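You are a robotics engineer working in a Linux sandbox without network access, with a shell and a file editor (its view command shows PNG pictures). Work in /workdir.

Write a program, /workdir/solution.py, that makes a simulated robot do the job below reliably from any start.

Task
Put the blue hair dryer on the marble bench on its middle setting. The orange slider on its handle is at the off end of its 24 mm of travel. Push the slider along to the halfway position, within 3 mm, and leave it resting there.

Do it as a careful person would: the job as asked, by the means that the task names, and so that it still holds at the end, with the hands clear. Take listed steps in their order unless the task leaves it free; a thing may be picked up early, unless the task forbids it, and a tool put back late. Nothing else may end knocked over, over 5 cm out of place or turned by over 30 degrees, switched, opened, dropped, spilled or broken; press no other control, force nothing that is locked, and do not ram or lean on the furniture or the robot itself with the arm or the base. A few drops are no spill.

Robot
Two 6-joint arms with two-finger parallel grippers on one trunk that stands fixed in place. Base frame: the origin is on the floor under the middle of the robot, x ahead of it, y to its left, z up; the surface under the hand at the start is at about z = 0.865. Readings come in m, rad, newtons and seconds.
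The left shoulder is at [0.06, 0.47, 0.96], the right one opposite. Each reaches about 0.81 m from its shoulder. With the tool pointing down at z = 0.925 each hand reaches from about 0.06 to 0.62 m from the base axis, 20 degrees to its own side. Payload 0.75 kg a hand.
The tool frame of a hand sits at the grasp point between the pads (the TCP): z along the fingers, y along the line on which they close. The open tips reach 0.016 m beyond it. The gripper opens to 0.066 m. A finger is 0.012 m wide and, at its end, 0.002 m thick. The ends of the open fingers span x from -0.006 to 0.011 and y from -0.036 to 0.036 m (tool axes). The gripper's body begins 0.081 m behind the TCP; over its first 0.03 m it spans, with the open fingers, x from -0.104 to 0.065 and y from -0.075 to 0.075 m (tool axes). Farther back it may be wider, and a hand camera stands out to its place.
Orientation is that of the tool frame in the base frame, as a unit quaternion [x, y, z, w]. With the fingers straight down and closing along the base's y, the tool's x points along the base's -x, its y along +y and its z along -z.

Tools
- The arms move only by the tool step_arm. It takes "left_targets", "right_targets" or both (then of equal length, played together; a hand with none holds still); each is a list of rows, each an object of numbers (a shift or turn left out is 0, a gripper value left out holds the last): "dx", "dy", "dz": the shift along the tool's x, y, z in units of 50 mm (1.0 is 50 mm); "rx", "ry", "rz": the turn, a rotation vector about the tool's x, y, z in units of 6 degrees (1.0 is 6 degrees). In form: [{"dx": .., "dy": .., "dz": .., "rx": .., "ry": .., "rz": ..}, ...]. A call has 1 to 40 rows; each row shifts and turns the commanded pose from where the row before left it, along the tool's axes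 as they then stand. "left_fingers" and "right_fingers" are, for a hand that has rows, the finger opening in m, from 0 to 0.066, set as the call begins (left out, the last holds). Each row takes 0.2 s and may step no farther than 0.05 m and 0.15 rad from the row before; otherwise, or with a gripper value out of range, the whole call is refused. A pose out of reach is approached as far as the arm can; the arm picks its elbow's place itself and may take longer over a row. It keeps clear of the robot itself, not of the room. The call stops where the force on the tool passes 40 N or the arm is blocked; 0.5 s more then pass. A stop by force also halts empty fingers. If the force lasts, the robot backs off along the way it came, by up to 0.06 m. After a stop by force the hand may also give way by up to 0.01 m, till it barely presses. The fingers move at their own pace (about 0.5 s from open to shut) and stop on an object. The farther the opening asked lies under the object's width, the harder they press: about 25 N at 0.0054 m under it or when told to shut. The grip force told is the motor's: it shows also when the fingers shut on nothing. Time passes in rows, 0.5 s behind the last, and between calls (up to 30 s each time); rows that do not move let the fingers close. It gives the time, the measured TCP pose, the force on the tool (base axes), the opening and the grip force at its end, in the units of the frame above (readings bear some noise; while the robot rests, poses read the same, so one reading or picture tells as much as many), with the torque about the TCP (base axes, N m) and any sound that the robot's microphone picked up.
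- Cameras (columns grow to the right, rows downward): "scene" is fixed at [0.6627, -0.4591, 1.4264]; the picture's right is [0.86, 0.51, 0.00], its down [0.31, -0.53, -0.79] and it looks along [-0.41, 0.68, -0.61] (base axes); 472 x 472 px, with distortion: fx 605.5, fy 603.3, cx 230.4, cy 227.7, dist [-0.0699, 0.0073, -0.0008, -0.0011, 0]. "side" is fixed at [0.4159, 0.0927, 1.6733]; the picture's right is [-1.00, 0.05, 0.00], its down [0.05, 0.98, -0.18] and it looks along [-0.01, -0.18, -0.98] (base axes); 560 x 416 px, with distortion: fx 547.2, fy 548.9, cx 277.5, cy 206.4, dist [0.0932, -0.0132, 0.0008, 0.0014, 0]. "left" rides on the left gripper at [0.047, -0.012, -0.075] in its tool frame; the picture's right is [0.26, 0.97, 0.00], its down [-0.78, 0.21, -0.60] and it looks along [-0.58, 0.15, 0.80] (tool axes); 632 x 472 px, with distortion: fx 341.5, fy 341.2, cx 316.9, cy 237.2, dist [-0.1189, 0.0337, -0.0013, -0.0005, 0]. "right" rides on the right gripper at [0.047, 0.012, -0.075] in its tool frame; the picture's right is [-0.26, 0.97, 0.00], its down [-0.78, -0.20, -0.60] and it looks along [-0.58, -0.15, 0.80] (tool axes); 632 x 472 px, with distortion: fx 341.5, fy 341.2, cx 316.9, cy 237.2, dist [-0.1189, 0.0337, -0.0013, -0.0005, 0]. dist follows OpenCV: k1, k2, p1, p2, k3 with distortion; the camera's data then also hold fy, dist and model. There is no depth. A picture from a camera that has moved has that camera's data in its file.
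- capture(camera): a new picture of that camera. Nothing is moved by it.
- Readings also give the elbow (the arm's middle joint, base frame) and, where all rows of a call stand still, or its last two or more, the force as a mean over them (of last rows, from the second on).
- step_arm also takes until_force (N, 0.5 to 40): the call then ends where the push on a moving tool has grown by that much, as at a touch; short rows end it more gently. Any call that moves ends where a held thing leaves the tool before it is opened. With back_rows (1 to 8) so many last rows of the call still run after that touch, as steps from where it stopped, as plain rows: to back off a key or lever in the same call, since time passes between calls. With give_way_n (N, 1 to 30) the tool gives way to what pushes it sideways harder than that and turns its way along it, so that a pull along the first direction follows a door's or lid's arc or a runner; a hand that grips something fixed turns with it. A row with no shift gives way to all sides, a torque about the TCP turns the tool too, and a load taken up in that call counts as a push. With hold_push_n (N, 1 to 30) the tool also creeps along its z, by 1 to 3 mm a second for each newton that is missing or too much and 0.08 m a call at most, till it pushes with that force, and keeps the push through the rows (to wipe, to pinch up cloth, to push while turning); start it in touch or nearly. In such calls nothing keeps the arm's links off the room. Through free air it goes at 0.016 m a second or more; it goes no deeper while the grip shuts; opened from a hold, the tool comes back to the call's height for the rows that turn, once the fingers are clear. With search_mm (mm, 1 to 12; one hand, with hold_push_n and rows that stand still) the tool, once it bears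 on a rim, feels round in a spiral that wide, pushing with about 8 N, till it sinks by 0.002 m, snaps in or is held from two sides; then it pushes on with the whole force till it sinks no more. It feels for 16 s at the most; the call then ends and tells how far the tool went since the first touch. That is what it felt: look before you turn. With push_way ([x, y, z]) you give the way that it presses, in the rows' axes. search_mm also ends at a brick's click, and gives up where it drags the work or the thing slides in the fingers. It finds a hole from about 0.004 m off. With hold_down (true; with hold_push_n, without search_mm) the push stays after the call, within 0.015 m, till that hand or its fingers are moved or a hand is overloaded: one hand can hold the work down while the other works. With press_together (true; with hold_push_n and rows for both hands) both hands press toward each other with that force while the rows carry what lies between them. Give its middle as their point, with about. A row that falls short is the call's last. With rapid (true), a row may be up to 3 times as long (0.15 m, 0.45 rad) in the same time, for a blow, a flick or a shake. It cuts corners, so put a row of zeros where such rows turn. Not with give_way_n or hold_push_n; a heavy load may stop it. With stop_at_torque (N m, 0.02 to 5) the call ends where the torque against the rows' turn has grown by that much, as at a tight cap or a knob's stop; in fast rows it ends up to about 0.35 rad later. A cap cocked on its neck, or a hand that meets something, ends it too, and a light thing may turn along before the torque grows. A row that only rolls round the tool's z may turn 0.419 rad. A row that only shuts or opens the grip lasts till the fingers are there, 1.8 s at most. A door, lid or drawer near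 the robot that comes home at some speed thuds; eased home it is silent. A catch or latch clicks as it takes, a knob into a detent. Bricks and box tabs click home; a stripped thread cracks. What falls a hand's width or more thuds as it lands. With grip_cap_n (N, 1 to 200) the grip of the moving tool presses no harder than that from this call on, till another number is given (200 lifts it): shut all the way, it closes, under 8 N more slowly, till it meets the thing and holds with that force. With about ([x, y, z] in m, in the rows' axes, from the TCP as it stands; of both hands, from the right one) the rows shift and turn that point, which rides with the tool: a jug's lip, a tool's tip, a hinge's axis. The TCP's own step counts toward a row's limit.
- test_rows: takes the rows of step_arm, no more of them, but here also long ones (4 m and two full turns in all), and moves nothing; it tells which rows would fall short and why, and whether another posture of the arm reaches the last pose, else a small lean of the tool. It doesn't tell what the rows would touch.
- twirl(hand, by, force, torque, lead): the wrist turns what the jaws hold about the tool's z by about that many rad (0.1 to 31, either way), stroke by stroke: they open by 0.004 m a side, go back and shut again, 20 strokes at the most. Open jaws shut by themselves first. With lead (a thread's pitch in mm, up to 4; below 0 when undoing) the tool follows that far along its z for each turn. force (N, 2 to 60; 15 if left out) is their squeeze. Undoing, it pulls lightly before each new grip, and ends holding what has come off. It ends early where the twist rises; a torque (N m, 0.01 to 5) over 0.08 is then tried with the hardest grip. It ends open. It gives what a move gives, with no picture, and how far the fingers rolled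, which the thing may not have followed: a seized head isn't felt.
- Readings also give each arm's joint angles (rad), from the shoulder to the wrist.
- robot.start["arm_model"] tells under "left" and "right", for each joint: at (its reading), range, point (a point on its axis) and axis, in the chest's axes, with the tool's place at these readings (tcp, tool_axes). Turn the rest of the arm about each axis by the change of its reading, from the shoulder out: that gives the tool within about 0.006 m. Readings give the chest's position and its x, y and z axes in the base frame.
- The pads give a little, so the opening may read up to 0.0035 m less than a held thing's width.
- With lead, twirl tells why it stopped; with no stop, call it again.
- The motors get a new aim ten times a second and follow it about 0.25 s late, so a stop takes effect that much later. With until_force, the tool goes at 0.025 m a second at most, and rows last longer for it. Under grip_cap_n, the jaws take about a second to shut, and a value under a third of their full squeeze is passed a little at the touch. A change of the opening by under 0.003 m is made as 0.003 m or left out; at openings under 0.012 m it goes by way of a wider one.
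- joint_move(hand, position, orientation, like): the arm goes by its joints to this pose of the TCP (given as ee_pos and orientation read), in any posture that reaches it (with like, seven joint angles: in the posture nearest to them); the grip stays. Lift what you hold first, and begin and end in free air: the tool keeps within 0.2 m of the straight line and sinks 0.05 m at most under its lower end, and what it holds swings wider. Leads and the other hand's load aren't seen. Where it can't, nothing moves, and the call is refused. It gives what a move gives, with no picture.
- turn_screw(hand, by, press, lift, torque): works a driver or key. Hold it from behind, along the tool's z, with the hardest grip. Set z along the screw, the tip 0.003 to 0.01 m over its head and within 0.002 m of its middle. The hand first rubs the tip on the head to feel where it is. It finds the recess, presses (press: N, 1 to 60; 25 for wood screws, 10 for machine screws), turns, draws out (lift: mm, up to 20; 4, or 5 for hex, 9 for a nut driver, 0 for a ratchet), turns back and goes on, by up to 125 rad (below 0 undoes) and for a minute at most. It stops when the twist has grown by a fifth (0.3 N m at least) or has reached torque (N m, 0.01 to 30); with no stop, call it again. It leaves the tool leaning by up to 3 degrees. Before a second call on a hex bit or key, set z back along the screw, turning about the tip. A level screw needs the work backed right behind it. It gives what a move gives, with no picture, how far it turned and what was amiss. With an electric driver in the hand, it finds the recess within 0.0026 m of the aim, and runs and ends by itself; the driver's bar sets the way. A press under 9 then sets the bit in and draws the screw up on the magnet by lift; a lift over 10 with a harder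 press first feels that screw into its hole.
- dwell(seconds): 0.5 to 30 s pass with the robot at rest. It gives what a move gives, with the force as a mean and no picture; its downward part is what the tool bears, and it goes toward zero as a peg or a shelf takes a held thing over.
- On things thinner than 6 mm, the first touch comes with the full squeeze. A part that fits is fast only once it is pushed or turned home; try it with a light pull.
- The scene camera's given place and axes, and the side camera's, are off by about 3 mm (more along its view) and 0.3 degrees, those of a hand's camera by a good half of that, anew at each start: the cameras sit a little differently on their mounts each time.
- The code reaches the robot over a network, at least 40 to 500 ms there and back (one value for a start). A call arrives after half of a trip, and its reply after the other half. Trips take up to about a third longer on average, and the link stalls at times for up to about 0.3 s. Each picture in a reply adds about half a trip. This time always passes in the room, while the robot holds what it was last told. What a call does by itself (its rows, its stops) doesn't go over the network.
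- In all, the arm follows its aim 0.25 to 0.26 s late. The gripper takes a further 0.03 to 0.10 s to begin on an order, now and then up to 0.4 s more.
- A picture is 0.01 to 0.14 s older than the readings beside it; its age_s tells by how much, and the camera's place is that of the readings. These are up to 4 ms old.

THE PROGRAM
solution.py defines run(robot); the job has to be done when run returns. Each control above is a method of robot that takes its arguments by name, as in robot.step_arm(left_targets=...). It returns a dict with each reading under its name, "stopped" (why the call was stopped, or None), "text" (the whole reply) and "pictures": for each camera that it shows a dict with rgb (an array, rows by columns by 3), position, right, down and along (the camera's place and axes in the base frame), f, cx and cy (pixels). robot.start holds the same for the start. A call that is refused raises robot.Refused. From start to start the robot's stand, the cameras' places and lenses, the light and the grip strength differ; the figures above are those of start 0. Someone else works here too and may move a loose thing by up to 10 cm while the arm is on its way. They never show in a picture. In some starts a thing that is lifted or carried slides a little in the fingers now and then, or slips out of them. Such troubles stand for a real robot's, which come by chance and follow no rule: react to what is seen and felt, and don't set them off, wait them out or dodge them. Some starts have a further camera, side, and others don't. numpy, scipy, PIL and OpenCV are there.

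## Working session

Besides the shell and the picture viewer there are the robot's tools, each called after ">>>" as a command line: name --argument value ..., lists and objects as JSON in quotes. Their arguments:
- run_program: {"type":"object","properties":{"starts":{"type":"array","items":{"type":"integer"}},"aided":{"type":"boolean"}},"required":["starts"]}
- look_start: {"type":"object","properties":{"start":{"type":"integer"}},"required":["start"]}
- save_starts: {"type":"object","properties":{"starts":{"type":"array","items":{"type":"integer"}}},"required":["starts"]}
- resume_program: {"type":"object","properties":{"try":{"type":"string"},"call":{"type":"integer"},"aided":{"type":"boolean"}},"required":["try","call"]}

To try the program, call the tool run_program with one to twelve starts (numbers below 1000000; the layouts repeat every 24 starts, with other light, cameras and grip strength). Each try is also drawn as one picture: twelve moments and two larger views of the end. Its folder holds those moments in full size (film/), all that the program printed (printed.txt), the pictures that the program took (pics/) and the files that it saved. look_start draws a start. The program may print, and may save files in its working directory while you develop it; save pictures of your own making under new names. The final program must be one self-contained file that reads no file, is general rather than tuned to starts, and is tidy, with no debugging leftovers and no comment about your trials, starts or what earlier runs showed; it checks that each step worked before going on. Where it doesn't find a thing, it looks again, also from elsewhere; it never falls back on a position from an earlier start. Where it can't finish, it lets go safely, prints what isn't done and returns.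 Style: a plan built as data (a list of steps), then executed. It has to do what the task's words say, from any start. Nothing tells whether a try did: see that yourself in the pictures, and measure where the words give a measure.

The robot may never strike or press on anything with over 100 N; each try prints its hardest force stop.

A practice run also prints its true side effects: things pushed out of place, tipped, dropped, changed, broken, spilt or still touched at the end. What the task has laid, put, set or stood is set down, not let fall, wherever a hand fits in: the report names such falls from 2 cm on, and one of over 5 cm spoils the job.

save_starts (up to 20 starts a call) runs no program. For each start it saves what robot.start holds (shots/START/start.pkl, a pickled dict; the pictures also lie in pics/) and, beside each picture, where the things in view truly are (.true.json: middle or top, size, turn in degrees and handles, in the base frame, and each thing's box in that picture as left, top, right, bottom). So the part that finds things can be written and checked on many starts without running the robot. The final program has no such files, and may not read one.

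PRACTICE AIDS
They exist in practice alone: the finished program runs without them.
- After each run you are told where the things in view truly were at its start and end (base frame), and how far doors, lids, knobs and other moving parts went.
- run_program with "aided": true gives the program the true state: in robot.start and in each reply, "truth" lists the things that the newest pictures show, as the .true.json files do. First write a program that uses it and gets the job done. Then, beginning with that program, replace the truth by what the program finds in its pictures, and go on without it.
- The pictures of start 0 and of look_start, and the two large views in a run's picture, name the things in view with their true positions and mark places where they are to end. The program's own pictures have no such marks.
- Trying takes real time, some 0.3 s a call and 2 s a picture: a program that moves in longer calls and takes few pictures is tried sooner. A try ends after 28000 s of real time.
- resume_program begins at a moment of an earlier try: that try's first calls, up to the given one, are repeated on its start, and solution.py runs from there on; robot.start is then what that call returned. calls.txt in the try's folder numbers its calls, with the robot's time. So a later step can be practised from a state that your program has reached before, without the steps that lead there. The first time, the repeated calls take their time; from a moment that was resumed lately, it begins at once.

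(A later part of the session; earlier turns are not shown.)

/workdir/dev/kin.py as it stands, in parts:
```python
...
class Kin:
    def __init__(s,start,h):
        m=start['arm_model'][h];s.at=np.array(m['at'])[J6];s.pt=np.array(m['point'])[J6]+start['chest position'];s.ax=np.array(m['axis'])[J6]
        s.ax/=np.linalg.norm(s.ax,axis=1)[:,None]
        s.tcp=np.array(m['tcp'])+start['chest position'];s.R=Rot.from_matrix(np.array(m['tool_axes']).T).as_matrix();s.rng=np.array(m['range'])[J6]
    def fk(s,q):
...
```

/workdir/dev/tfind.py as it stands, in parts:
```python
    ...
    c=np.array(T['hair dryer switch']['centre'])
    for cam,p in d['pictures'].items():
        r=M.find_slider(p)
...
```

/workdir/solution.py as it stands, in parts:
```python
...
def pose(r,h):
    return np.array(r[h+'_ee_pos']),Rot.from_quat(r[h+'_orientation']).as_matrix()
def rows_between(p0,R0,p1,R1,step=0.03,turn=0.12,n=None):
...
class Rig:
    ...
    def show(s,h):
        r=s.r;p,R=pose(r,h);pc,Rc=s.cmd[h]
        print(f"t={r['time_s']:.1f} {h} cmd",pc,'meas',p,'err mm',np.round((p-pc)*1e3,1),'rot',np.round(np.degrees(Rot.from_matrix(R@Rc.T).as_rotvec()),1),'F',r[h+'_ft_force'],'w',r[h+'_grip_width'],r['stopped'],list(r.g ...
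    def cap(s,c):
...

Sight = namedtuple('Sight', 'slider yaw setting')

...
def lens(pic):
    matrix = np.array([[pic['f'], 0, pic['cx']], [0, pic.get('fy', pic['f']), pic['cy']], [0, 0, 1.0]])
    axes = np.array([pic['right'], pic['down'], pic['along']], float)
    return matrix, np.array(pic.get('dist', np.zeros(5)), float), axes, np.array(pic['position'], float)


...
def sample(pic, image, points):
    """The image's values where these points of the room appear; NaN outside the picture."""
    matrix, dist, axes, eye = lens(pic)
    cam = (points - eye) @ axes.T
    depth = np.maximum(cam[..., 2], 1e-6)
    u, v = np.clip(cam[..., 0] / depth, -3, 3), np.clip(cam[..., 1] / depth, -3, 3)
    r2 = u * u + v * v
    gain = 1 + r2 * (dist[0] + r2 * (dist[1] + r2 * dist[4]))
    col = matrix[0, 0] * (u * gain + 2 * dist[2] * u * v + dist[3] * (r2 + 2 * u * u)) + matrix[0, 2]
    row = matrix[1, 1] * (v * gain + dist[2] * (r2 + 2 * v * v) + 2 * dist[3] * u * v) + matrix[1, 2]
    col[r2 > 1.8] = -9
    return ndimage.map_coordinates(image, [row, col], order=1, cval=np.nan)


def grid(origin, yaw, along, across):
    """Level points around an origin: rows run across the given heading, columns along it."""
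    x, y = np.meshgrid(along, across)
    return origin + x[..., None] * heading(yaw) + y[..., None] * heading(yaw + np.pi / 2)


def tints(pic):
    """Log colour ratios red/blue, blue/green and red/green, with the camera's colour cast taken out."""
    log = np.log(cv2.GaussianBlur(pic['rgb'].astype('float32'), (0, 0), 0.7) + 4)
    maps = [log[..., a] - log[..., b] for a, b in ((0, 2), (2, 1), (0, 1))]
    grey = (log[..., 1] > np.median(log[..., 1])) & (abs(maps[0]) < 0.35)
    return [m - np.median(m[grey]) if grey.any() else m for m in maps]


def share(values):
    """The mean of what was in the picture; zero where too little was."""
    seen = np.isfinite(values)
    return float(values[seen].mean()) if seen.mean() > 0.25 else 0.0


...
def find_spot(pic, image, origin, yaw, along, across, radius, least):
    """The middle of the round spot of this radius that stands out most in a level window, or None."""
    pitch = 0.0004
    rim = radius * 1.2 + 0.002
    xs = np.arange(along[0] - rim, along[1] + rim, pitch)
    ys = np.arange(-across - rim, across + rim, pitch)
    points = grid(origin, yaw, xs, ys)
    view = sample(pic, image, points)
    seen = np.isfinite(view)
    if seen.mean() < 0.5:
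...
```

```bash
cd /workdir; cat > dev/main.py <<'E'
"""Put the blue hair dryer on its middle setting.

One hand takes the orange slider by its sides, bears down so that the loose dryer stays where it lies, and
pushes the slider along in small steps. The hand's camera reads the slider against two marks that are fixed on
the handle, the lamp and the cool button, so the reading depends neither on the soft arm nor on where the dryer is.
Lengths are in metres, angles in radians.
"""
from collections import namedtuple

import cv2
import numpy as np
from scipy import ndimage
from scipy.spatial.transform import Rotation

UP = np.array([0.0, 0.0, 1.0])

# The dryer. Places along the handle count from the slider's off place toward the barrel.
HANDLE_TOP = 0.865 + 0.057
BUTTON_AT, LAMP_AT = 0.0505, -0.0235
SLIDER_MID, BUTTON_MID, LAMP_MID = 0.004, 0.002, 0.0005     # heights over the handle's top
SLIDER_LENGTH, SLIDER_WIDTH = 0.016, 0.018
HALFWAY = 0.012
PUSH_TOLERANCE, REST_TOLERANCE = 0.001, 0.002

# The hand. A pad's end has an upper corner, which the hand's camera sees, and a lower one, which leads.
PAD_CORNER = np.array([0.0085, 0.0, 0.016])
PAD_END = np.array([0.0097, 0.0, 0.0])
WIDE, AJAR = 0.066, 0.05
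TILTS = np.radians([50, 54, 58])        # a flatter hand reaches farther but hangs nearer to the bench
EASY_REACH = 0.57                       # from the shoulder to the wrist

# Places of a hand in free air, with y toward its own side.
PARKED = (0.27, 0.30, 1.09)
READY = (0.38, 0.10, 1.07)
LOOKOUTS = [(0.42, 0.05, 1.10), (0.33, 0.05, 1.10), (0.40, 0.20, 1.10)]

# Places of the pads' leading corners as (ahead of, above) the slider's middle. They come in on a slant, so that
# no joint has to turn back against its friction.
HOVER = (-0.042, 0.060)
GLIDE = [(-0.020, 0.028), (-0.007, 0.011), (0.000, 0.003)]
GRIP = (0.003, -0.0012)

PRESSES = [0.035, 0.050, 0.065]         # how far the soft arm is told to go below the gripped slider
ATTEMPTS = 5

Guess = namedtuple('Guess', 'score slider yaw')
Sight = namedtuple('Sight', 'slider yaw setting')


class Setback(Exception):
    """A step did not work out."""


# ---------------------------------------------------------------- seeing

def heading(yaw):
    return np.array([np.cos(yaw), np.sin(yaw), 0.0])


def lens(pic):
    matrix = np.array([[pic['f'], 0, pic['cx']], [0, pic.get('fy', pic['f']), pic['cy']], [0, 0, 1.0]])
    axes = np.array([pic['right'], pic['down'], pic['along']], float)
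    return matrix, np.array(pic.get('dist', np.zeros(5)), float), axes, np.array(pic['position'], float)


def ray(pic, pixel):
    matrix, dist, axes, _ = lens(pic)
    u, v = cv2.undistortPoints(np.array([[pixel]], float), matrix, dist)[0, 0]
    return np.array([u, v, 1.0]) @ axes


def at_height(eye, way, z):
    return eye + way * (z - eye[2]) / way[2]


def sample(pic, image, points):
    """The image's values where these points of the room appear; NaN outside the picture."""
    matrix, dist, axes, eye = lens(pic)
    cam = (points - eye) @ axes.T
    depth = np.maximum(cam[..., 2], 1e-6)
    u, v = np.clip(cam[..., 0] / depth, -3, 3), np.clip(cam[..., 1] / depth, -3, 3)
    r2 = u * u + v * v
    gain = 1 + r2 * (dist[0] + r2 * (dist[1] + r2 * dist[4]))
    col = matrix[0, 0] * (u * gain + 2 * dist[2] * u * v + dist[3] * (r2 + 2 * u * u)) + matrix[0, 2]
    row = matrix[1, 1] * (v * gain + dist[2] * (r2 + 2 * v * v) + 2 * dist[3] * u * v) + matrix[1, 2]
    col[r2 > 1.8] = -9
    return ndimage.map_coordinates(image, [row, col], order=1, cval=np.nan)


def grid(origin, yaw, along, across):
    """Level points around an origin: rows run across the given heading, columns along it."""
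    x, y = np.meshgrid(along, across)
    return origin + x[..., None] * heading(yaw) + y[..., None] * heading(yaw + np.pi / 2)


def tints(pic):
    """Log colour ratios red/blue, blue/green and red/green, with the camera's colour cast taken out."""
    log = np.log(cv2.GaussianBlur(pic['rgb'].astype('float32'), (0, 0), 0.7) + 4)
    maps = [log[..., a] - log[..., b] for a, b in ((0, 2), (2, 1), (0, 1))]
    grey = (log[..., 1] > np.median(log[..., 1])) & (abs(maps[0]) < 0.35)
    return [m - np.median(m[grey]) if grey.any() else m for m in maps]


def share(values):
    """The mean of what was in the picture; zero where too little was."""
    seen = np.isfinite(values)
    return float(values[seen].mean()) if seen.mean() > 0.25 else 0.0


def fit_handle(pic, blue, slider):
    """The heading in which a blue handle runs on from the slider to a blue barrel: (score, heading) or None."""
    origin = slider - 2 * SLIDER_MID * UP
    patches = [(np.r_[-0.044:-0.029:0.005, 0.018:0.07:0.005], np.linspace(-0.012, 0.012, 5)),     # handle
               (np.r_[0.09:0.13:0.01], np.r_[-0.08:0.05:0.02]),                                     # barrel
               (np.r_[-0.12:-0.085:0.01], np.r_[-0.02:0.021:0.01])]                                 # bare bench
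    yaws = np.radians(np.arange(-180, 180, 3.0))
    shares = np.array([[share(sample(pic, blue, grid(origin, yaw, *patch))) for patch in patches] for yaw in yaws])
    scores = shares @ [1, 0.3, -0.3]
    best = np.argmax(ndimage.gaussian_filter1d(scores, 1.5, mode='wrap'))
    return (scores[best], yaws[best]) if shares[best, 0] > 0.6 else None


def find_slider(pic, top=HANDLE_TOP):
    """The orange block of the slider's size that sits best on a blue handle, in any camera's picture, or None."""
    warm, violet, red = tints(pic)
    blue = (warm < -0.25).astype('float32')
    orange = ndimage.binary_opening((warm > 0.15) & (red > 0.08), np.ones((2, 2)))
    count, labels, stats, centres = cv2.connectedComponentsWithStats(orange.astype('uint8'))
    eye = np.array(pic['position'], float)
    guesses = []
    for i in range(1, count):
        area, way = stats[i, cv2.CC_STAT_AREA], ray(pic, centres[i])
        if area < 20 or way[2] > -0.15:
            continue
        middle = at_height(eye, way, top + SLIDER_MID)
        size = area * ((middle - eye) @ np.array(pic['along']) / pic['f']) ** 2 / np.linalg.norm(way)
        if not (0.4 < size / (SLIDER_LENGTH * SLIDER_WIDTH) < 2.5 and 0.25 < middle[0] < 0.9 and abs(middle[1]) < 0.45):
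            continue
        warmth, yellowness = np.median(warm[labels == i]), -np.median(violet[labels == i])
        if warmth < 0.3 or not 0.25 < yellowness / warmth < 0.75:
            continue
        fit = fit_handle(pic, blue, middle)
        if fit is not None:
            guesses.append(Guess(fit[0] + 0.3 * min(warmth, 1.0), middle, fit[1]))
    return max(guesses, key=lambda guess: guess.score, default=None)


def find_spot(pic, image, origin, yaw, along, across, radius, least):
    """The middle of the round spot of this radius that stands out most in a level window, or None."""
    pitch = 0.0004
    rim = radius * 1.2 + 0.002
    xs = np.arange(along[0] - rim, along[1] + rim, pitch)
    ys = np.arange(-across - rim, across + rim, pitch)
    points = grid(origin, yaw, xs, ys)
    view = sample(pic, image, points)
    seen = np.isfinite(view)
    if seen.mean() < 0.5:
        return None
    view = np.where(seen, view, np.nanmedian(view)).astype('float32')
    half = int(rim / pitch)
    r = np.hypot(*np.mgrid[-half:half + 1, -half:half + 1]) * pitch
    inner, outer = r < radius * 0.9, (r > radius * 1.2) & (r <= rim)
    response = cv2.matchTemplate(view, (inner / inner.sum() - outer / outer.sum()).astype('float32'), cv2.TM_CCORR)
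    row, col = np.unravel_index(np.argmax(response), response.shape)
    window = np.s_[row:row + 2 * half + 1, col:col + 2 * half + 1]
    if response[row, col] < least or not seen[window][inner].all():
        return None
    level = (np.percentile(view[window][inner], 70) + np.median(view[window][outer])) / 2
    labels, _ = ndimage.label(ndimage.binary_opening(view[window] > level) & (r <= rim))
    big = np.flatnonzero(np.bincount(labels.ravel())[1:] > 0.15 * inner.sum()) + 1
    if not len(big):
        return None
    hull = cv2.convexHull(np.argwhere(np.isin(labels, big))[:, ::-1].astype('int32'))
    spot = cv2.fillConvexPoly(np.zeros(labels.shape, 'uint8'), hull, 1) > 0
    if not 0.35 < spot.sum() * pitch ** 2 / (np.pi * radius ** 2) < 2.4:
        return None
    return points[window][spot].mean(0)


def read_handle(pic, top=HANDLE_TOP):
    """A close look at the handle, or None. The gap from the lamp to the cool button gives the scale and the height."""
    guess = find_slider(pic, top)
    if guess is None:
        return None
    warm, violet, _ = tints(pic)
    slider = find_spot(pic, np.minimum(warm, 0.3), guess.slider, guess.yaw, (-0.002, 0.002), 0.002, 0.0105, 0.15)
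    button = find_spot(pic, violet, guess.slider, guess.yaw, (0.021, 0.062), 0.012, 0.0072, 0.04)
    if slider is None or button is None:
        return None
    yaw = np.arctan2(*(button - slider)[1::-1])
    gap = np.linalg.norm(button - slider)
    not_blue = np.minimum(warm, 0.0)        # the lamp is grey when dark, and white with a red glow when lit
    lamp = find_spot(pic, not_blue, slider, yaw, (gap - 0.088, min(gap - 0.062, -0.0175)), 0.004, 0.0035, 0.1)
    if lamp is None:
        return None
    eye = np.array(pic['position'], float)
    for _ in range(3):
        slider, button, lamp = (at_height(eye, mark - eye, top + height) for mark, height in
                                ((slider, SLIDER_MID), (button, BUTTON_MID), (lamp, LAMP_MID)))
        ruler = (button - lamp)[:2]
        top = eye[2] - (eye[2] - top) * (BUTTON_AT - LAMP_AT) / np.linalg.norm(ruler)
    yaw = np.arctan2(ruler[1], ruler[0])
    setting = (slider - lamp) @ heading(yaw) + LAMP_AT
    if abs((slider - lamp) @ heading(yaw + np.pi / 2)) > 0.003 or not -0.003 < setting < 2 * HALFWAY + 0.003:
        return None
    return Sight(slider, yaw, setting)


def find_pads(pic, place, axes, opening):
    """Where a hand's camera sees the middle between its open pads' upper corners, in the tool frame, or None."""
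    pitch, half = 0.0001, 45
    light = np.log(pic['rgb'].mean(2) + 8)
    x, y = np.mgrid[-half:half + 1, -half:half + 1]
    finger = (y > 0) & (3 * x < -np.maximum(y - 15, 0))
    outline = cv2.GaussianBlur((~finger).astype('float32'), (0, 0), 2)
    span = np.arange(-0.012, 0.012, pitch)
    corners = []
    for side in (-1, 1):
        points = np.stack(np.broadcast_arrays(span[:, None], side * (opening / 2 + span), 0.0), -1) + PAD_CORNER
        view = np.nan_to_num(sample(pic, light, place + points @ axes.T)).astype('float32')
        _, likeness, _, (col, row) = cv2.minMaxLoc(cv2.matchTemplate(view, outline, cv2.TM_CCOEFF_NORMED))
        if likeness < 0.92:
            return None
        corners.append(points[row + half, col + half])
    eye = axes.T @ (np.array(pic['position']) - place)
    return eye + (np.mean(corners, 0) - eye) * opening / (corners[1][1] - corners[0][1])


# ---------------------------------------------------------------- moving

def tool_axes(yaw, tilt, roll=np.pi):
    """The fingers lean from straight down toward a heading. Rolled by half a turn, the camera is on top."""
    lean = Rotation.from_euler('ZY', [yaw, -tilt]).as_matrix()
    return lean @ np.diag([-1.0, 1.0, -1.0]) @ Rotation.from_euler('z', roll).as_matrix()


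def rows_between(start, goal, step):
    """Rows for step_arm that lead straight from one pose (place, axes) to another."""
    shift = goal[0] - start[0]
    turn = Rotation.from_matrix(start[1].T @ goal[1]).as_rotvec()
    count = int(max(1, np.ceil(np.linalg.norm(shift) / step), np.ceil(np.linalg.norm(turn) / 0.13)))
    rows = []
    for i in range(count):
        axes = start[1] @ Rotation.from_rotvec(turn * i / count).as_matrix()
        values = np.r_[axes.T @ shift / 0.05, np.degrees(turn) / 6] / count
        rows.append(dict(zip(('dx', 'dy', 'dz', 'rx', 'ry', 'rz'), values.tolist())))
    return rows


class Arm:
    """One arm: its last readings, and the pose that it was last told, which it trails."""

    def __init__(self, robot, name):
        self.robot, self.name = robot, name
        self.side = 1 if name == 'left' else -1
        self.readings = robot.start
        self.told = self.pose()
        self.roll = 0.0
        self.pads = None
        if name in robot.start['pictures']:
            self.calibrate(robot.start['pictures'][name])
        model = robot.start['arm_model'][name]
        self.shoulder = np.add(robot.start['chest position'], model['point'][1])
        self.wrist = np.array(model['tool_axes']) @ np.subtract(model['point'][5], model['tcp'])

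    def read(self, what):
        return self.readings[f'{self.name}_{what}']

    def pose(self):
        return np.array(self.read('ee_pos')), Rotation.from_quat(self.read('orientation')).as_matrix()

    def picture(self):
        return self.robot.capture(camera=self.name)['pictures'][self.name]

    def calibrate(self, pic):
        self.pads = find_pads(pic, *self.pose(), self.read('grip_width'))

    def tip_in_tool(self):
        return (PAD_CORNER if self.pads is None else self.pads) - PAD_END

    def tip(self):
        """The middle between the pads' leading corners, as this hand's camera would place it."""
        place, axes = self.pose()
        return place + axes @ self.tip_in_tool()

    def stretch(self, tip, axes):
        return np.linalg.norm(tip + axes @ (self.wrist - self.tip_in_tool()) - self.shoulder)

    def move(self, place=None, axes=None, step=0.03, fingers=None, wait=0):
        goal = (self.told[0] if place is None else place, self.told[1] if axes is None else axes)
        orders = {f'{self.name}_targets': rows_between(self.told, goal, step) + [{'dx': 0.0}] * wait}
        if fingers is not None:
            orders[f'{self.name}_fingers'] = fingers
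        self.readings = self.robot.step_arm(**orders)
        self.told = goal
        trouble = self.readings['stopped'] or ('out of reach' in self.readings['text'] and 'out of reach')
        if trouble:
            self.told = self.pose()
            raise Setback(f'the {self.name} arm fell short ({trouble})')

    def shift(self, by, **how):
        self.move(self.told[0] + by, **how)

    def go(self, spot, tilt, **how):
        self.move(np.multiply(spot, [1, self.side, 1]), tool_axes(0.0, tilt, self.roll), **how)

    def park(self):
        self.go(PARKED, 0.0, step=0.04, fingers=WIDE)

    def get_ready(self):
        """Go in front of the trunk and roll the camera on top, the way round that the wrist has room for."""
        for roll in ([self.roll] if self.roll else self.side * np.array([0, np.pi / 2, np.pi])):
            self.roll = roll
            self.go(READY, np.radians(30), fingers=WIDE)


# ---------------------------------------------------------------- the job

class Job:
    """What is known so far, and the steps of the plan."""

    def __init__(self, robot):
        self.robot = robot
        self.arms = [Arm(robot, 'right'), Arm(robot, 'left')]
        self.arm = None             # the working arm
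        self.sight = None           # where the slider was last seen
        self.tilt = TILTS[0]
        self.near = False           # whether the fingers are down at the handle
        self.slack = None           # while gripping: how far the unloaded hand trails what it is told
        self.press = 0              # which of PRESSES is in use
        self.done = False           # whether the slider was seen to rest at halfway, untouched

    def employ(self, arm):
        """Make room for this arm and get it ready."""
        other, = (a for a in self.arms if a is not arm)
        if arm is not self.arm:
            other.park()
            self.arm = arm
        arm.get_ready()
        if arm.pads is None:
            arm.calibrate(arm.picture())

    def pictures(self):
        """Views of the bench, the cheapest first: the fixed cameras, again with the arms aside, then the hands."""
        fixed = [name for name in ('side', 'scene') if name in self.robot.start['pictures']]
        yield from (self.robot.capture(camera=name)['pictures'][name] for name in fixed)
        for arm in self.arms:
            arm.park()
        self.arm = None
        yield from (self.robot.capture(camera=name)['pictures'][name] for name in fixed)
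        for arm in self.arms:
            self.employ(arm)
            for spot in LOOKOUTS:
                arm.go(spot, TILTS[0])
                yield arm.picture()

    def spot(self, ahead, above):
        return self.sight.slider + ahead * heading(self.sight.yaw) + above * UP

    def look(self, leeway):
        """Read the handle anew with the working hand's camera; it has to be about where it was."""
        sight = read_handle(self.arm.picture(), self.sight.slider[2] - SLIDER_MID)
        if sight is None:
            raise Setback('the handle is not in clear view')
        if np.linalg.norm(sight.slider - self.sight.slider) > leeway:
            raise Setback('the handle is not where it was')
        self.sight = sight

    def steer(self, ahead, above):
        axes = tool_axes(self.sight.yaw, self.tilt)
        turning = (axes - self.arm.told[1]) @ self.arm.tip_in_tool()
        self.arm.shift(self.spot(ahead, above) - self.arm.tip() - turning, axes=axes, step=0.008, wait=1)

    def find_dryer(self):
        guess = next(filter(None, map(find_slider, self.pictures())), None)
        if guess is None:
            raise Setback('no camera shows an orange slider on a blue handle')
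        self.sight = Sight(guess.slider, guess.yaw, None)

    def hover(self):
        def stretch(arm, tilt):
            return arm.stretch(self.sight.slider, tool_axes(self.sight.yaw, tilt))

        self.employ(min(self.arms, key=lambda arm: stretch(arm, TILTS[0])))
        self.tilt = next((tilt for tilt in TILTS if stretch(self.arm, tilt) < EASY_REACH), TILTS[-1])
        axes = tool_axes(self.sight.yaw, self.tilt)
        self.arm.move(self.spot(*HOVER) - axes @ self.arm.tip_in_tool(), axes, fingers=AJAR, wait=1)
        self.look(0.045)
        self.done = abs(self.sight.setting - HALFWAY) < REST_TOLERANCE

    def straddle(self):
        self.near = True
        for ahead, above in GLIDE:
            self.steer(ahead, above)
            self.look(0.015)
        for _ in range(4):
            self.steer(*GRIP)
            self.look(0.015)
            miss = self.arm.tip() - self.spot(*GRIP)
            if np.linalg.norm(miss[:2]) < 0.004 and abs(miss[2]) < 0.0013:
                return
        raise Setback('the fingers do not settle beside the slider')

    def check_grip(self):
        if abs(self.arm.read('grip_width') - SLIDER_WIDTH) > 0.005:
            raise Setback('the slider is not between the fingers')

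    def grip(self):
        self.slack = self.arm.told[0] - self.arm.pose()[0]
        self.arm.move(fingers=0.0, wait=4)
        self.check_grip()

    def bear_down(self):
        place = self.arm.told[0].copy()
        place[2] = self.arm.pose()[0][2] + self.slack[2] - PRESSES[self.press]
        self.arm.move(place, step=0.005, wait=1)
        self.check_grip()
        self.look(0.015)

    def push(self):
        """Step toward halfway. Where the whole dryer comes along instead, bear down harder."""
        def dryer():
            return self.spot(-self.sight.setting, 0.0)

        lay = dryer()
        for _ in range(30):
            left = HALFWAY - self.sight.setting
            if abs(left) < PUSH_TOLERANCE:
                return
            if np.linalg.norm((dryer() - lay)[:2]) > 0.006:
                if self.press == len(PRESSES) - 1:
                    raise Setback('the dryer slides on the bench')
                self.press += 1
                self.bear_down()
                lay = dryer()
                continue
            self.arm.shift(np.sign(left) * np.clip(abs(left) / 2, 0.001, 0.0025) * heading(self.sight.yaw))
            self.check_grip()
            self.look(0.012)
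        raise Setback('the slider does not give')

    def let_go(self):
        """Take the load off first, so that the hand does not spring when it opens; then rise."""
        if self.slack is not None:
            slack, self.slack = self.slack, None
            self.arm.move(self.arm.pose()[0] + slack, step=0.005, wait=1)
        if self.near:
            self.arm.move(fingers=AJAR, wait=4)
            if self.arm.read('grip_width') < AJAR - 0.008:
                raise Setback('the fingers do not open')
            self.arm.shift(0.085 * UP - 0.015 * heading(self.sight.yaw), step=0.012, wait=2)
            self.near = False

    def check_setting(self):
        self.look(0.03)
        self.done = abs(self.sight.setting - HALFWAY) < REST_TOLERANCE
        if not self.done:
            raise Setback(f'the slider rests at {self.sight.setting * 1000:.1f} mm')

    def withdraw(self):
        """Get the working hand clear from wherever it is."""
        for _ in range(3):
            try:
                self.let_go()
                if self.arm is not None:
                    self.arm.get_ready()
                return
            except (Setback, self.robot.Refused) as trouble:
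                print(f'While withdrawing: {trouble}.')


PLAN = [
    ('find the dryer', Job.find_dryer),
    ('bring a hand over its handle', Job.hover),
    ('lower the fingers beside the slider', Job.straddle),
    ('grip the slider', Job.grip),
    ('hold the dryer down', Job.bear_down),
    ('push the slider to halfway', Job.push),
    ('let go', Job.let_go),
    ('see the slider rest at halfway', Job.check_setting),
]


def run(robot):
    job = Job(robot)
    for _ in range(ATTEMPTS):
        for name, step in PLAN:
            try:
                step(job)
            except (Setback, robot.Refused) as trouble:
                print(f'Could not {name}: {trouble}.')
                break
            if job.done:
                break
        job.withdraw()
        if job.done:
            print(f'The slider rests at {job.sight.setting * 1000:.1f} mm of its 24 mm: the middle setting.')
            return
    print('Not done: the slider was not seen to rest at the middle setting.')
E
cat > dev/tail.py <<'E'


# ---- development logging
import pickle, builtins
_run = run
_rh = read_handle
class _Proxy:
    def __init__(s, robot):
        s._r = robot; s.start = robot.start; s.Refused = robot.Refused; s.log = [('start', {}, robot.start)]
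        s.out = open('out.txt', 'w'); s.job = None; s.T = {}
    def P(s, *a, **k): builtins.print(*a, file=s.out, flush=True, **k)
    def __getattr__(s, name):
        def call(**kw):
            r = getattr(s._r, name)(**kw); s.log.append((name, kw, r))
            s.T.update({t['name']: t for t in r.get('truth') or []})
            if name == 'step_arm':
                h = 'left' if 'left_targets' in kw else 'right'
                s.P('\n%.0f %s' % (r['time_s'], h[0]), np.round(np.array(r[h + '_ee_pos']) * 1e3, 1), 'F', np.round(r[h + '_ft_force']).astype(int), 'w%.1f' % (r[h + '_grip_width'] * 1e3), r.get('heard', ''), r['stopped'] or '', end=' ')
                if 'hair dryer switch' in s.T and 'hair dryer' in s.T:
                    s.P('TRUE %.1f' % (s.T['hair dryer switch']['now'] * 1e3), s.T['hair dryer']['centre'][:2], s.T['hair dryer']['yaw'], end=' ')
            return r
        return call
def run(robot):
    global read_handle
    np.set_printoptions(suppress=True, linewidth=200)
    px = _Proxy(robot); init = Job.__init__
    def ini(self, r): init(self, r); px.job = self; px.P('pads', [None if a.pads is None else np.round(a.pads * 1e3, 1) for a in self.arms])
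    Job.__init__ = ini
    def rh(pic, top=HANDLE_TOP):
        s = _rh(pic, top); a = px.job.arm
        px.P('| err', np.round((a.pose()[0] - a.told[0]) * 1e3, 1), *(('NONE',) if s is None else ('rel', np.round((a.tip() - s.slider) * 1e3, 1), 'see %.1f yaw %.1f' % (s.setting * 1e3, np.degrees(s.yaw)))), end=' ')
        px.log.append(('sight', {'top': top, 'tip': a.tip(), 'told': a.told, 'pose': a.pose(), 'press': px.job.press, 'grip': px.job.slack is not None, 'hand': a.name}, s))
        return s
    read_handle = rh
    try: _run(px)
    finally:
        read_handle = _rh; Job.__init__ = init
        pickle.dump([(a, b, tuple(c) if isinstance(c, Sight) else c) for a, b, c in px.log], open('log.pkl', 'wb'))
E
cat dev/main.py dev/tail.py > solution.py; python3 dev/tfind.py main; python3 - <<'E'
import sys;sys.path.insert(0,'/workdir/dev')
from main import *
import pickle,glob
np.set_printoptions(precision=4,suppress=True)
class R: start=pickle.load(open('/workdir/shots/2/start.pkl','rb'))
for h in('right','left'):
    a=Arm(R,h);print(a.pads,a.wrist,a.shoulder,[[round(a.stretch(np.array(p),tool_axes(0,t)),3) for t in TILTS] for p in((.523,-.025,.926),(.523,.025,.926),(.573,-.025,.926))])
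for run in sorted(glob.glob('/workdir/runs/00[67]*')):
    L=pickle.load(open(run+'/log.pkl','rb'));o=[]
    for t,r,c in L:
        for h in ('left','right'):
            if t=='cap' and h in r['pictures']:
                T={t['name']:t for t in r['truth']};f=read_handle(r['pictures'][h])
                o.append(None if f is None else round(float(f.setting-T['hair dryer switch']['now'])*1e3,1))
    print(run[-10:],*o)
E
```

```text
5 right (np.float64(1.4), array([0.019, 0.021, 0.   ]), -18)
8 right (np.float64(1.43), array([-0.003, -0.007,  0.   ]), -18)
14 right (np.float64(1.33), array([ 0.017, -0.021,  0.   ]), -18)
18 left (np.float64(1.26), array([0.007, 0.011, 0.   ]), 18)
20 left (np.float64(1.23), array([ 0.004, -0.004,  0.   ]), 18)
24 left (np.float64(1.31), array([0.014, 0.016, 0.   ]), 18)
37 left (np.float64(1.29), array([0.009, 0.007, 0.   ]), 21)
scene 40 found 40.0 ok 40 min score 1.08 max err 0.010 max yaw 9.0
right 40 found 18.0 ok 15 min score 1.34 max err 0.030 max yaw 15.0
left 40 found 8.0 ok 4 min score 1.26 max err 0.031 max yaw 15.0
side 40 found 40.0 ok 40 min score 1.41 max err 0.006 max yaw 3.0
[ 0.0092 -0.0019  0.0186] [-0.0001  0.     -0.1997] [ 0.0597 -0.47    0.9601] [[np.float64(0.544), np.float64(0.536), np.float64(0.53)], [np.float64(0.585), np.float64(0.578), np.float64(0.572)], [np.float64(0.572), np.float64(0.565), np.float64(0.558)]]
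[0.008  0.0008 0.0157] [-0.0001 -0.0001 -0.1997] [0.0597 0.47   0.9601] [[np.float64(0.587), np.float64(0.581), np.float64(0.574)], [np.float64(0.546), np.float64(0.539), np.float64(0.532)], [np.float64(0.614), np.float64(0.607), np.float64(0.601)]]
006_start0 None -0.0 -0.2 0.0
006_start1 None -0.3 -0.3 -0.2
006_start2 None -0.2 -0.2 0.1
006_start3 None -0.8 -0.9 -0.2
006_start4 None -0.2 -0.3 -0.1
006_start5 None -0.4 -0.5 -0.4
007_start0 -0.2 0.1 0.1 0.1 0.1 0.6 0.5 0.5 0.5 0.5 0.1 6.4 6.1 6.2 5.9 6.2 5.8 5.5 5.2 4.7 4.3 None 0.3 -0.2 -0.3
007_start2 -0.3 -0.1 -0.0 -0.0 0.1 0.2 0.6 0.7 0.5 0.6 0.7 0.7 0.6 0.6 0.7 0.6 0.5 0.5 0.6 0.6 0.5 0.6 0.3 0.3 0.2 7.3 7.0 6.0 6.3 0.3 0.2 -0.2
```

```bash
cd /workdir; python3 - <<'E'
import sys;sys.path.insert(0,'/workdir/dev')
from main import *
import pickle
L=pickle.load(open('runs/007_start0/log.pkl','rb'));C=[r for t,r,c in L if t=='cap']
L=pickle.load(open('runs/007_start2/log.pkl','rb'));C2=[r for t,r,c in L if t=='cap']
rows=[]
for r in (C[5],C[13],C[21],C2[26]):
    p=r['pictures']['right'];g=find_slider(p);w,v,_=tints(p)
    P=grid(g.slider,g.yaw,np.arange(-0.07,0.06,0.0003),np.arange(-0.02,0.02,0.0003))
    rgb=np.stack([np.nan_to_num(sample(p,p['rgb'][...,k].astype(float),P)) for k in(2,1,0)],-1)
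    f=lambda m,a,b:np.repeat(np.clip((np.nan_to_num(sample(p,m,P))-a)/(b-a),0,1)[...,None]*255,3,2)
    rows.append(np.hstack([rgb,f(w,-1.2,0.6),f(v,-.3,.8)]));s=read_handle(p);print(g.slider,np.degrees(g.yaw),s)
cv2.imwrite('z.png',np.vstack(rows).astype('uint8'))
E
```

```text
[ 0.52135025 -0.02207427  0.926     ] 9.0 Sight(slider=array([ 0.52137868, -0.02415273,  0.92586302]), yaw=np.float64(0.034983402090897855), setting=np.float64(0.0008806729635682763))
[ 0.53395933 -0.0216879   0.926     ] 9.0 Sight(slider=array([ 0.52831412, -0.02654608,  0.94141204]), yaw=np.float64(-0.11003065765441068), setting=np.float64(0.018648502770779486))
[ 0.54896217 -0.01969458  0.926     ] 12.000000000000002 None
[ 0.6072847  -0.00854115  0.926     ] 9.0 Sight(slider=array([ 0.60153705, -0.01320606,  0.94061829]), yaw=np.float64(-0.15424571216809063), setting=np.float64(0.016451996128544748))
```

View /workdir/z.png

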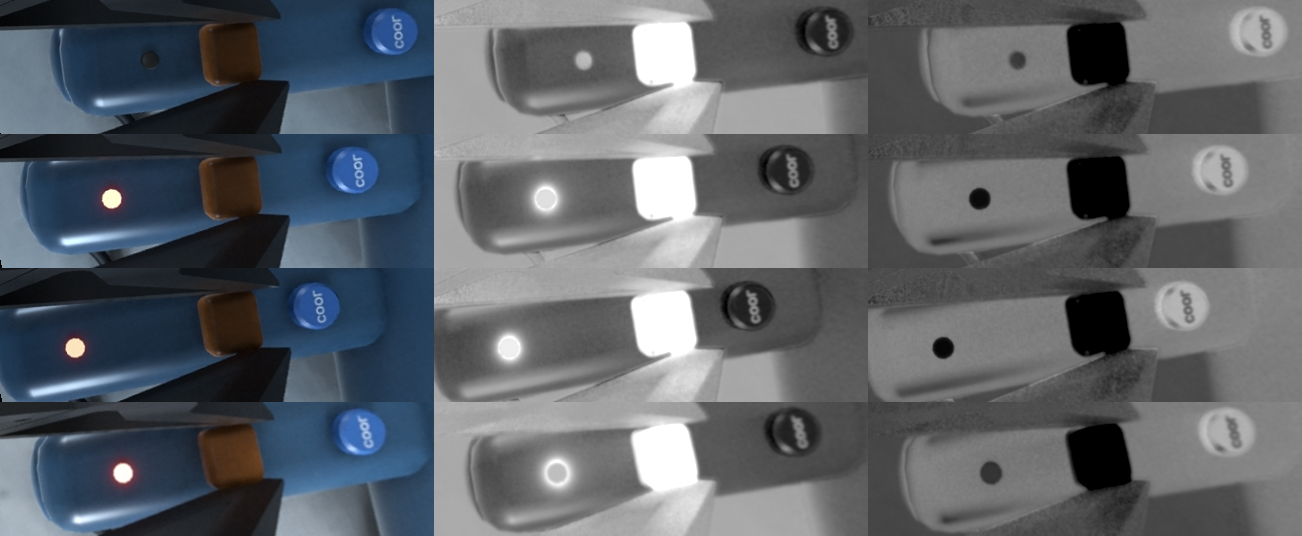

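```bash
cd /workdir; python3 - <<'E'
import re
s=open('dev/main.py').read()
old=s[s.index("    r = np.hypot(*np.mgrid[-half"):s.index("    row, col = np.unravel_index")]
new='''    y, x = np.mgrid[-half:half + 1, -half:half + 1] * pitch
    r = np.hypot(x, y)
    inner, outer = r < radius * 0.9, (r > radius * 1.2) & (r <= rim)
    sides = [outer & side for side in (x > abs(y), -x > abs(y), y > abs(x), -y > abs(x))]
    response = np.min([cv2.matchTemplate(view, (inner / inner.sum() - side / side.sum()).astype('float32'),
                                         cv2.TM_CCORR) for side in sides], axis=0)
'''
s=s.replace(old,new).replace('"""The middle of the round spot of this radius that stands out most in a level window, or None."""','"""The middle of the spot of this radius that stands out most on all sides in a level window, or None."""')
open('dev/main.py','w').write(s)
E
cat > dev/told.py <<'E'
import sys;sys.path.insert(0,'/workdir/dev')
from main import *
import pickle,glob
for run in sorted(glob.glob('/workdir/runs/00[67]*')):
    L=pickle.load(open(run+'/log.pkl','rb'));o=[]
    for t,r,c in L:
        for h in ('left','right'):
            if t=='cap' and h in r['pictures']:
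                T={t['name']:t for t in r['truth']};f=read_handle(r['pictures'][h])
                o.append(None if f is None else round(float(f.setting-T['hair dryer switch']['now'])*1e3,1))
    print(run[-10:],*o)
E
python3 dev/told.py; cat dev/main.py dev/tail.py > solution.py
```

```text
006_start0 None -0.0 -0.2 0.0
006_start1 None -0.3 -0.3 -0.2
006_start2 None -0.2 -0.2 0.1
006_start3 None -0.8 -0.9 -0.0
006_start4 None -0.2 -0.3 -0.0
006_start5 None -0.4 -0.5 -0.4
007_start0 -0.1 0.1 0.1 0.1 0.1 0.9 0.8 0.8 0.9 0.7 0.4 None None None None None None None None None None None None -0.3 -0.3
007_start2 -0.3 -0.1 -0.0 0.0 0.1 None None None None None None None None None None None None None None None None None None None None None None None None None None None
```

```bash
cd /workdir; cat > dev/dbg.py <<'E'
import sys;sys.path.insert(0,'/workdir/dev')
import main,pickle,numpy as np
from main import *
np.set_printoptions(precision=4,suppress=True)
def trace(p,top=HANDLE_TOP):
    def tr(fr,ev,arg):
        if fr.f_code.co_name!='find_spot':return
        def loc(fr,ev,arg):
            if ev=='return':
                v=fr.f_locals;print('  spot r',v['radius'],'line',fr.f_lineno,'resp',v['response'].max() if 'response' in v else None,'at',v['xs'][v['col']+v['half']] if 'col' in v else None,v['ys'][v['row']+v['half']] if 'col' in v else None,'area',v['spot'].sum()*.0004**2/np.pi/v['radius']**2 if 'spot' in v else None,arg)
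            return loc
        return loc
    sys.settrace(tr);r=read_handle(p,top);sys.settrace(None);print(find_slider(p,top),r)
if __name__=='__main__':
  for run,i in(('007_start0',13),('007_start2',8)):
    C=[r for t,r,c in pickle.load(open(f'runs/{run}/log.pkl','rb')) if t=='cap'];trace(C[i]['pictures']['right'])
E
python3 dev/dbg.py
```

```text
  spot r 0.0105 line 170 resp 0.14522055 at -0.0005999999999999582 -0.0021999999999999624 area None None
  spot r 0.0072 line 180 resp 0.13449872 at 0.035159999999999955 -0.010239999999999968 area 1.1985742627908167 [ 0.5703 -0.0254  0.926 ]
Guess(score=np.float64(1.306784811615944), slider=array([ 0.534 , -0.0217,  0.926 ]), yaw=np.float64(0.15707963267948966)) None
  spot r 0.0105 line 170 resp 0.0914247 at 0.001800000000000048 0.001400000000000047 area None None
  spot r 0.0072 line 180 resp 0.11349367 at 0.04595999999999994 -0.003839999999999951 area 1.17892550438441 [ 0.6188 -0.0171  0.926 ]
Guess(score=np.float64(1.2491831481456757), slider=array([ 0.5729, -0.0112,  0.926 ]), yaw=np.float64(-0.05235987755982989)) None
```

```bash
cd /workdir; python3 - <<'E'
s=open('dev/main.py').read()
s=s.replace("np.minimum(warm, 0.3), guess.slider","np.clip(warm, 0.1, 0.7), guess.slider").replace("(0.021, 0.062), 0.012, 0.0072","(0.021, 0.062), 0.016, 0.0072")
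open('dev/main.py','w').write(s)
E
python3 dev/told.py; python3 dev/dbg.py; cat dev/main.py dev/tail.py > solution.py
```

```text
006_start0 None 0.1 -0.1 -0.0
006_start1 None -0.2 -0.3 -0.2
006_start2 None -0.2 -0.1 -0.1
006_start3 None -0.7 -0.9 0.1
006_start4 None -0.1 -0.1 -0.0
006_start5 None -0.4 -0.4 -0.4
007_start0 -0.0 0.1 0.1 0.1 0.1 0.2 0.2 0.3 0.3 0.2 -0.2 -0.1 0.1 -0.0 0.0 0.0 0.0 -0.2 -0.0 -0.1 -0.3 -0.2 -0.2 -0.2 -0.3
007_start2 -0.2 -0.1 0.0 0.0 0.1 0.3 0.5 0.4 0.5 0.4 0.5 0.5 0.4 0.5 0.5 0.4 0.5 0.4 0.4 0.4 0.4 0.5 0.4 0.3 0.4 None None None None 0.3 None None
  spot r 0.0105 line 180 resp 0.424202 at -0.0005999999999999582 -0.0021999999999999624 area 0.9770164669804513 [ 0.5337 -0.0254  0.926 ]
  spot r 0.0072 line 180 resp 0.13449869 at 0.035159999999999955 -0.010239999999999957 area 1.1985742627908167 [ 0.5703 -0.0254  0.926 ]
  spot r 0.0035 line 180 resp 0.115591094 at -0.03604411789926112 -0.0026000000000000138 area 2.0122381702916528 [ 0.498  -0.0281  0.926 ]
Guess(score=np.float64(1.306784811615944), slider=array([ 0.534 , -0.0217,  0.926 ]), yaw=np.float64(0.15707963267948966)) Sight(slider=array([ 0.5338, -0.0253,  0.9258]), yaw=np.float64(0.03412494579500196), setting=np.float64(0.012375434537094152))
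  spot r 0.0105 line 180 resp 0.37968245 at -0.00019999999999995716 -0.0021999999999999624 area 0.9183492843296157 [ 0.5729 -0.0145  0.926 ]
  spot r 0.0072 line 180 resp 0.11349365 at 0.04595999999999994 -0.0038399999999999407 area 1.17892550438441 [ 0.6188 -0.0171  0.926 ]
  spot r 0.0035 line 180 resp 0.33990374 at -0.023765791977838138 -0.0018000000000000151 area 0.577894846426735 [ 0.5489 -0.0147  0.926 ]
Guess(score=np.float64(1.2491831481456757), slider=array([ 0.5729, -0.0112,  0.926 ]), yaw=np.float64(-0.05235987755982989)) Sight(slider=array([ 0.5743, -0.0138,  0.9225]), yaw=np.float64(-0.03744567411570159), setting=np.float64(0.0009103764467883468))
```

```bash
cd /workdir; python3 - <<'E'
s=open('dev/main.py').read()
a=s.index("    not_blue = np.minimum");b=s.index("    if lamp is None")
s=s[:a]+"    lamp = find_spot(pic, -violet, slider, yaw, (gap - 0.088, min(gap - 0.062, -0.0175)), 0.005, 0.003, 0.05)\n"+s[b:]
open('dev/main.py','w').write(s)
E
python3 dev/told.py; python3 dev/dbg.py | grep 0.003; cat dev/main.py dev/tail.py > solution.py
```

```text
006_start0 None 0.1 -0.1 -0.0
006_start1 None -0.3 -0.3 -0.2
006_start2 None -0.2 -0.2 -0.0
006_start3 None -0.6 -0.9 0.1
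006_start4 None -0.0 -0.1 0.0
006_start5 None -0.4 -0.4 -0.4
007_start0 -0.0 -0.0 0.1 0.1 0.1 0.3 0.3 0.3 0.3 0.2 -0.2 -0.1 0.1 0.1 0.1 0.0 0.1 -0.1 0.1 -0.1 -0.2 -0.1 -0.2 -0.2 -0.2
007_start2 -0.2 -0.2 0.0 -0.0 0.1 0.2 0.4 0.4 0.4 0.4 0.4 0.5 0.5 0.5 0.4 0.4 0.5 0.3 0.4 0.4 0.3 0.5 0.4 0.3 0.4 0.2 0.2 0.0 0.2 0.4 -0.0 -0.2
  spot r 0.003 line 180 resp 0.469969 at -0.03584411789926112 -0.003000000000000013 area 1.1261096417879883 [ 0.4979 -0.0281  0.926 ]
  spot r 0.0072 line 180 resp 0.11349365 at 0.04595999999999994 -0.0038399999999999407 area 1.17892550438441 [ 0.6188 -0.0171  0.926 ]
  spot r 0.003 line 180 resp 0.20191945 at -0.023965791977838137 -0.0018000000000000151 area 0.7016964602096007 [ 0.549  -0.0148  0.926 ]
```

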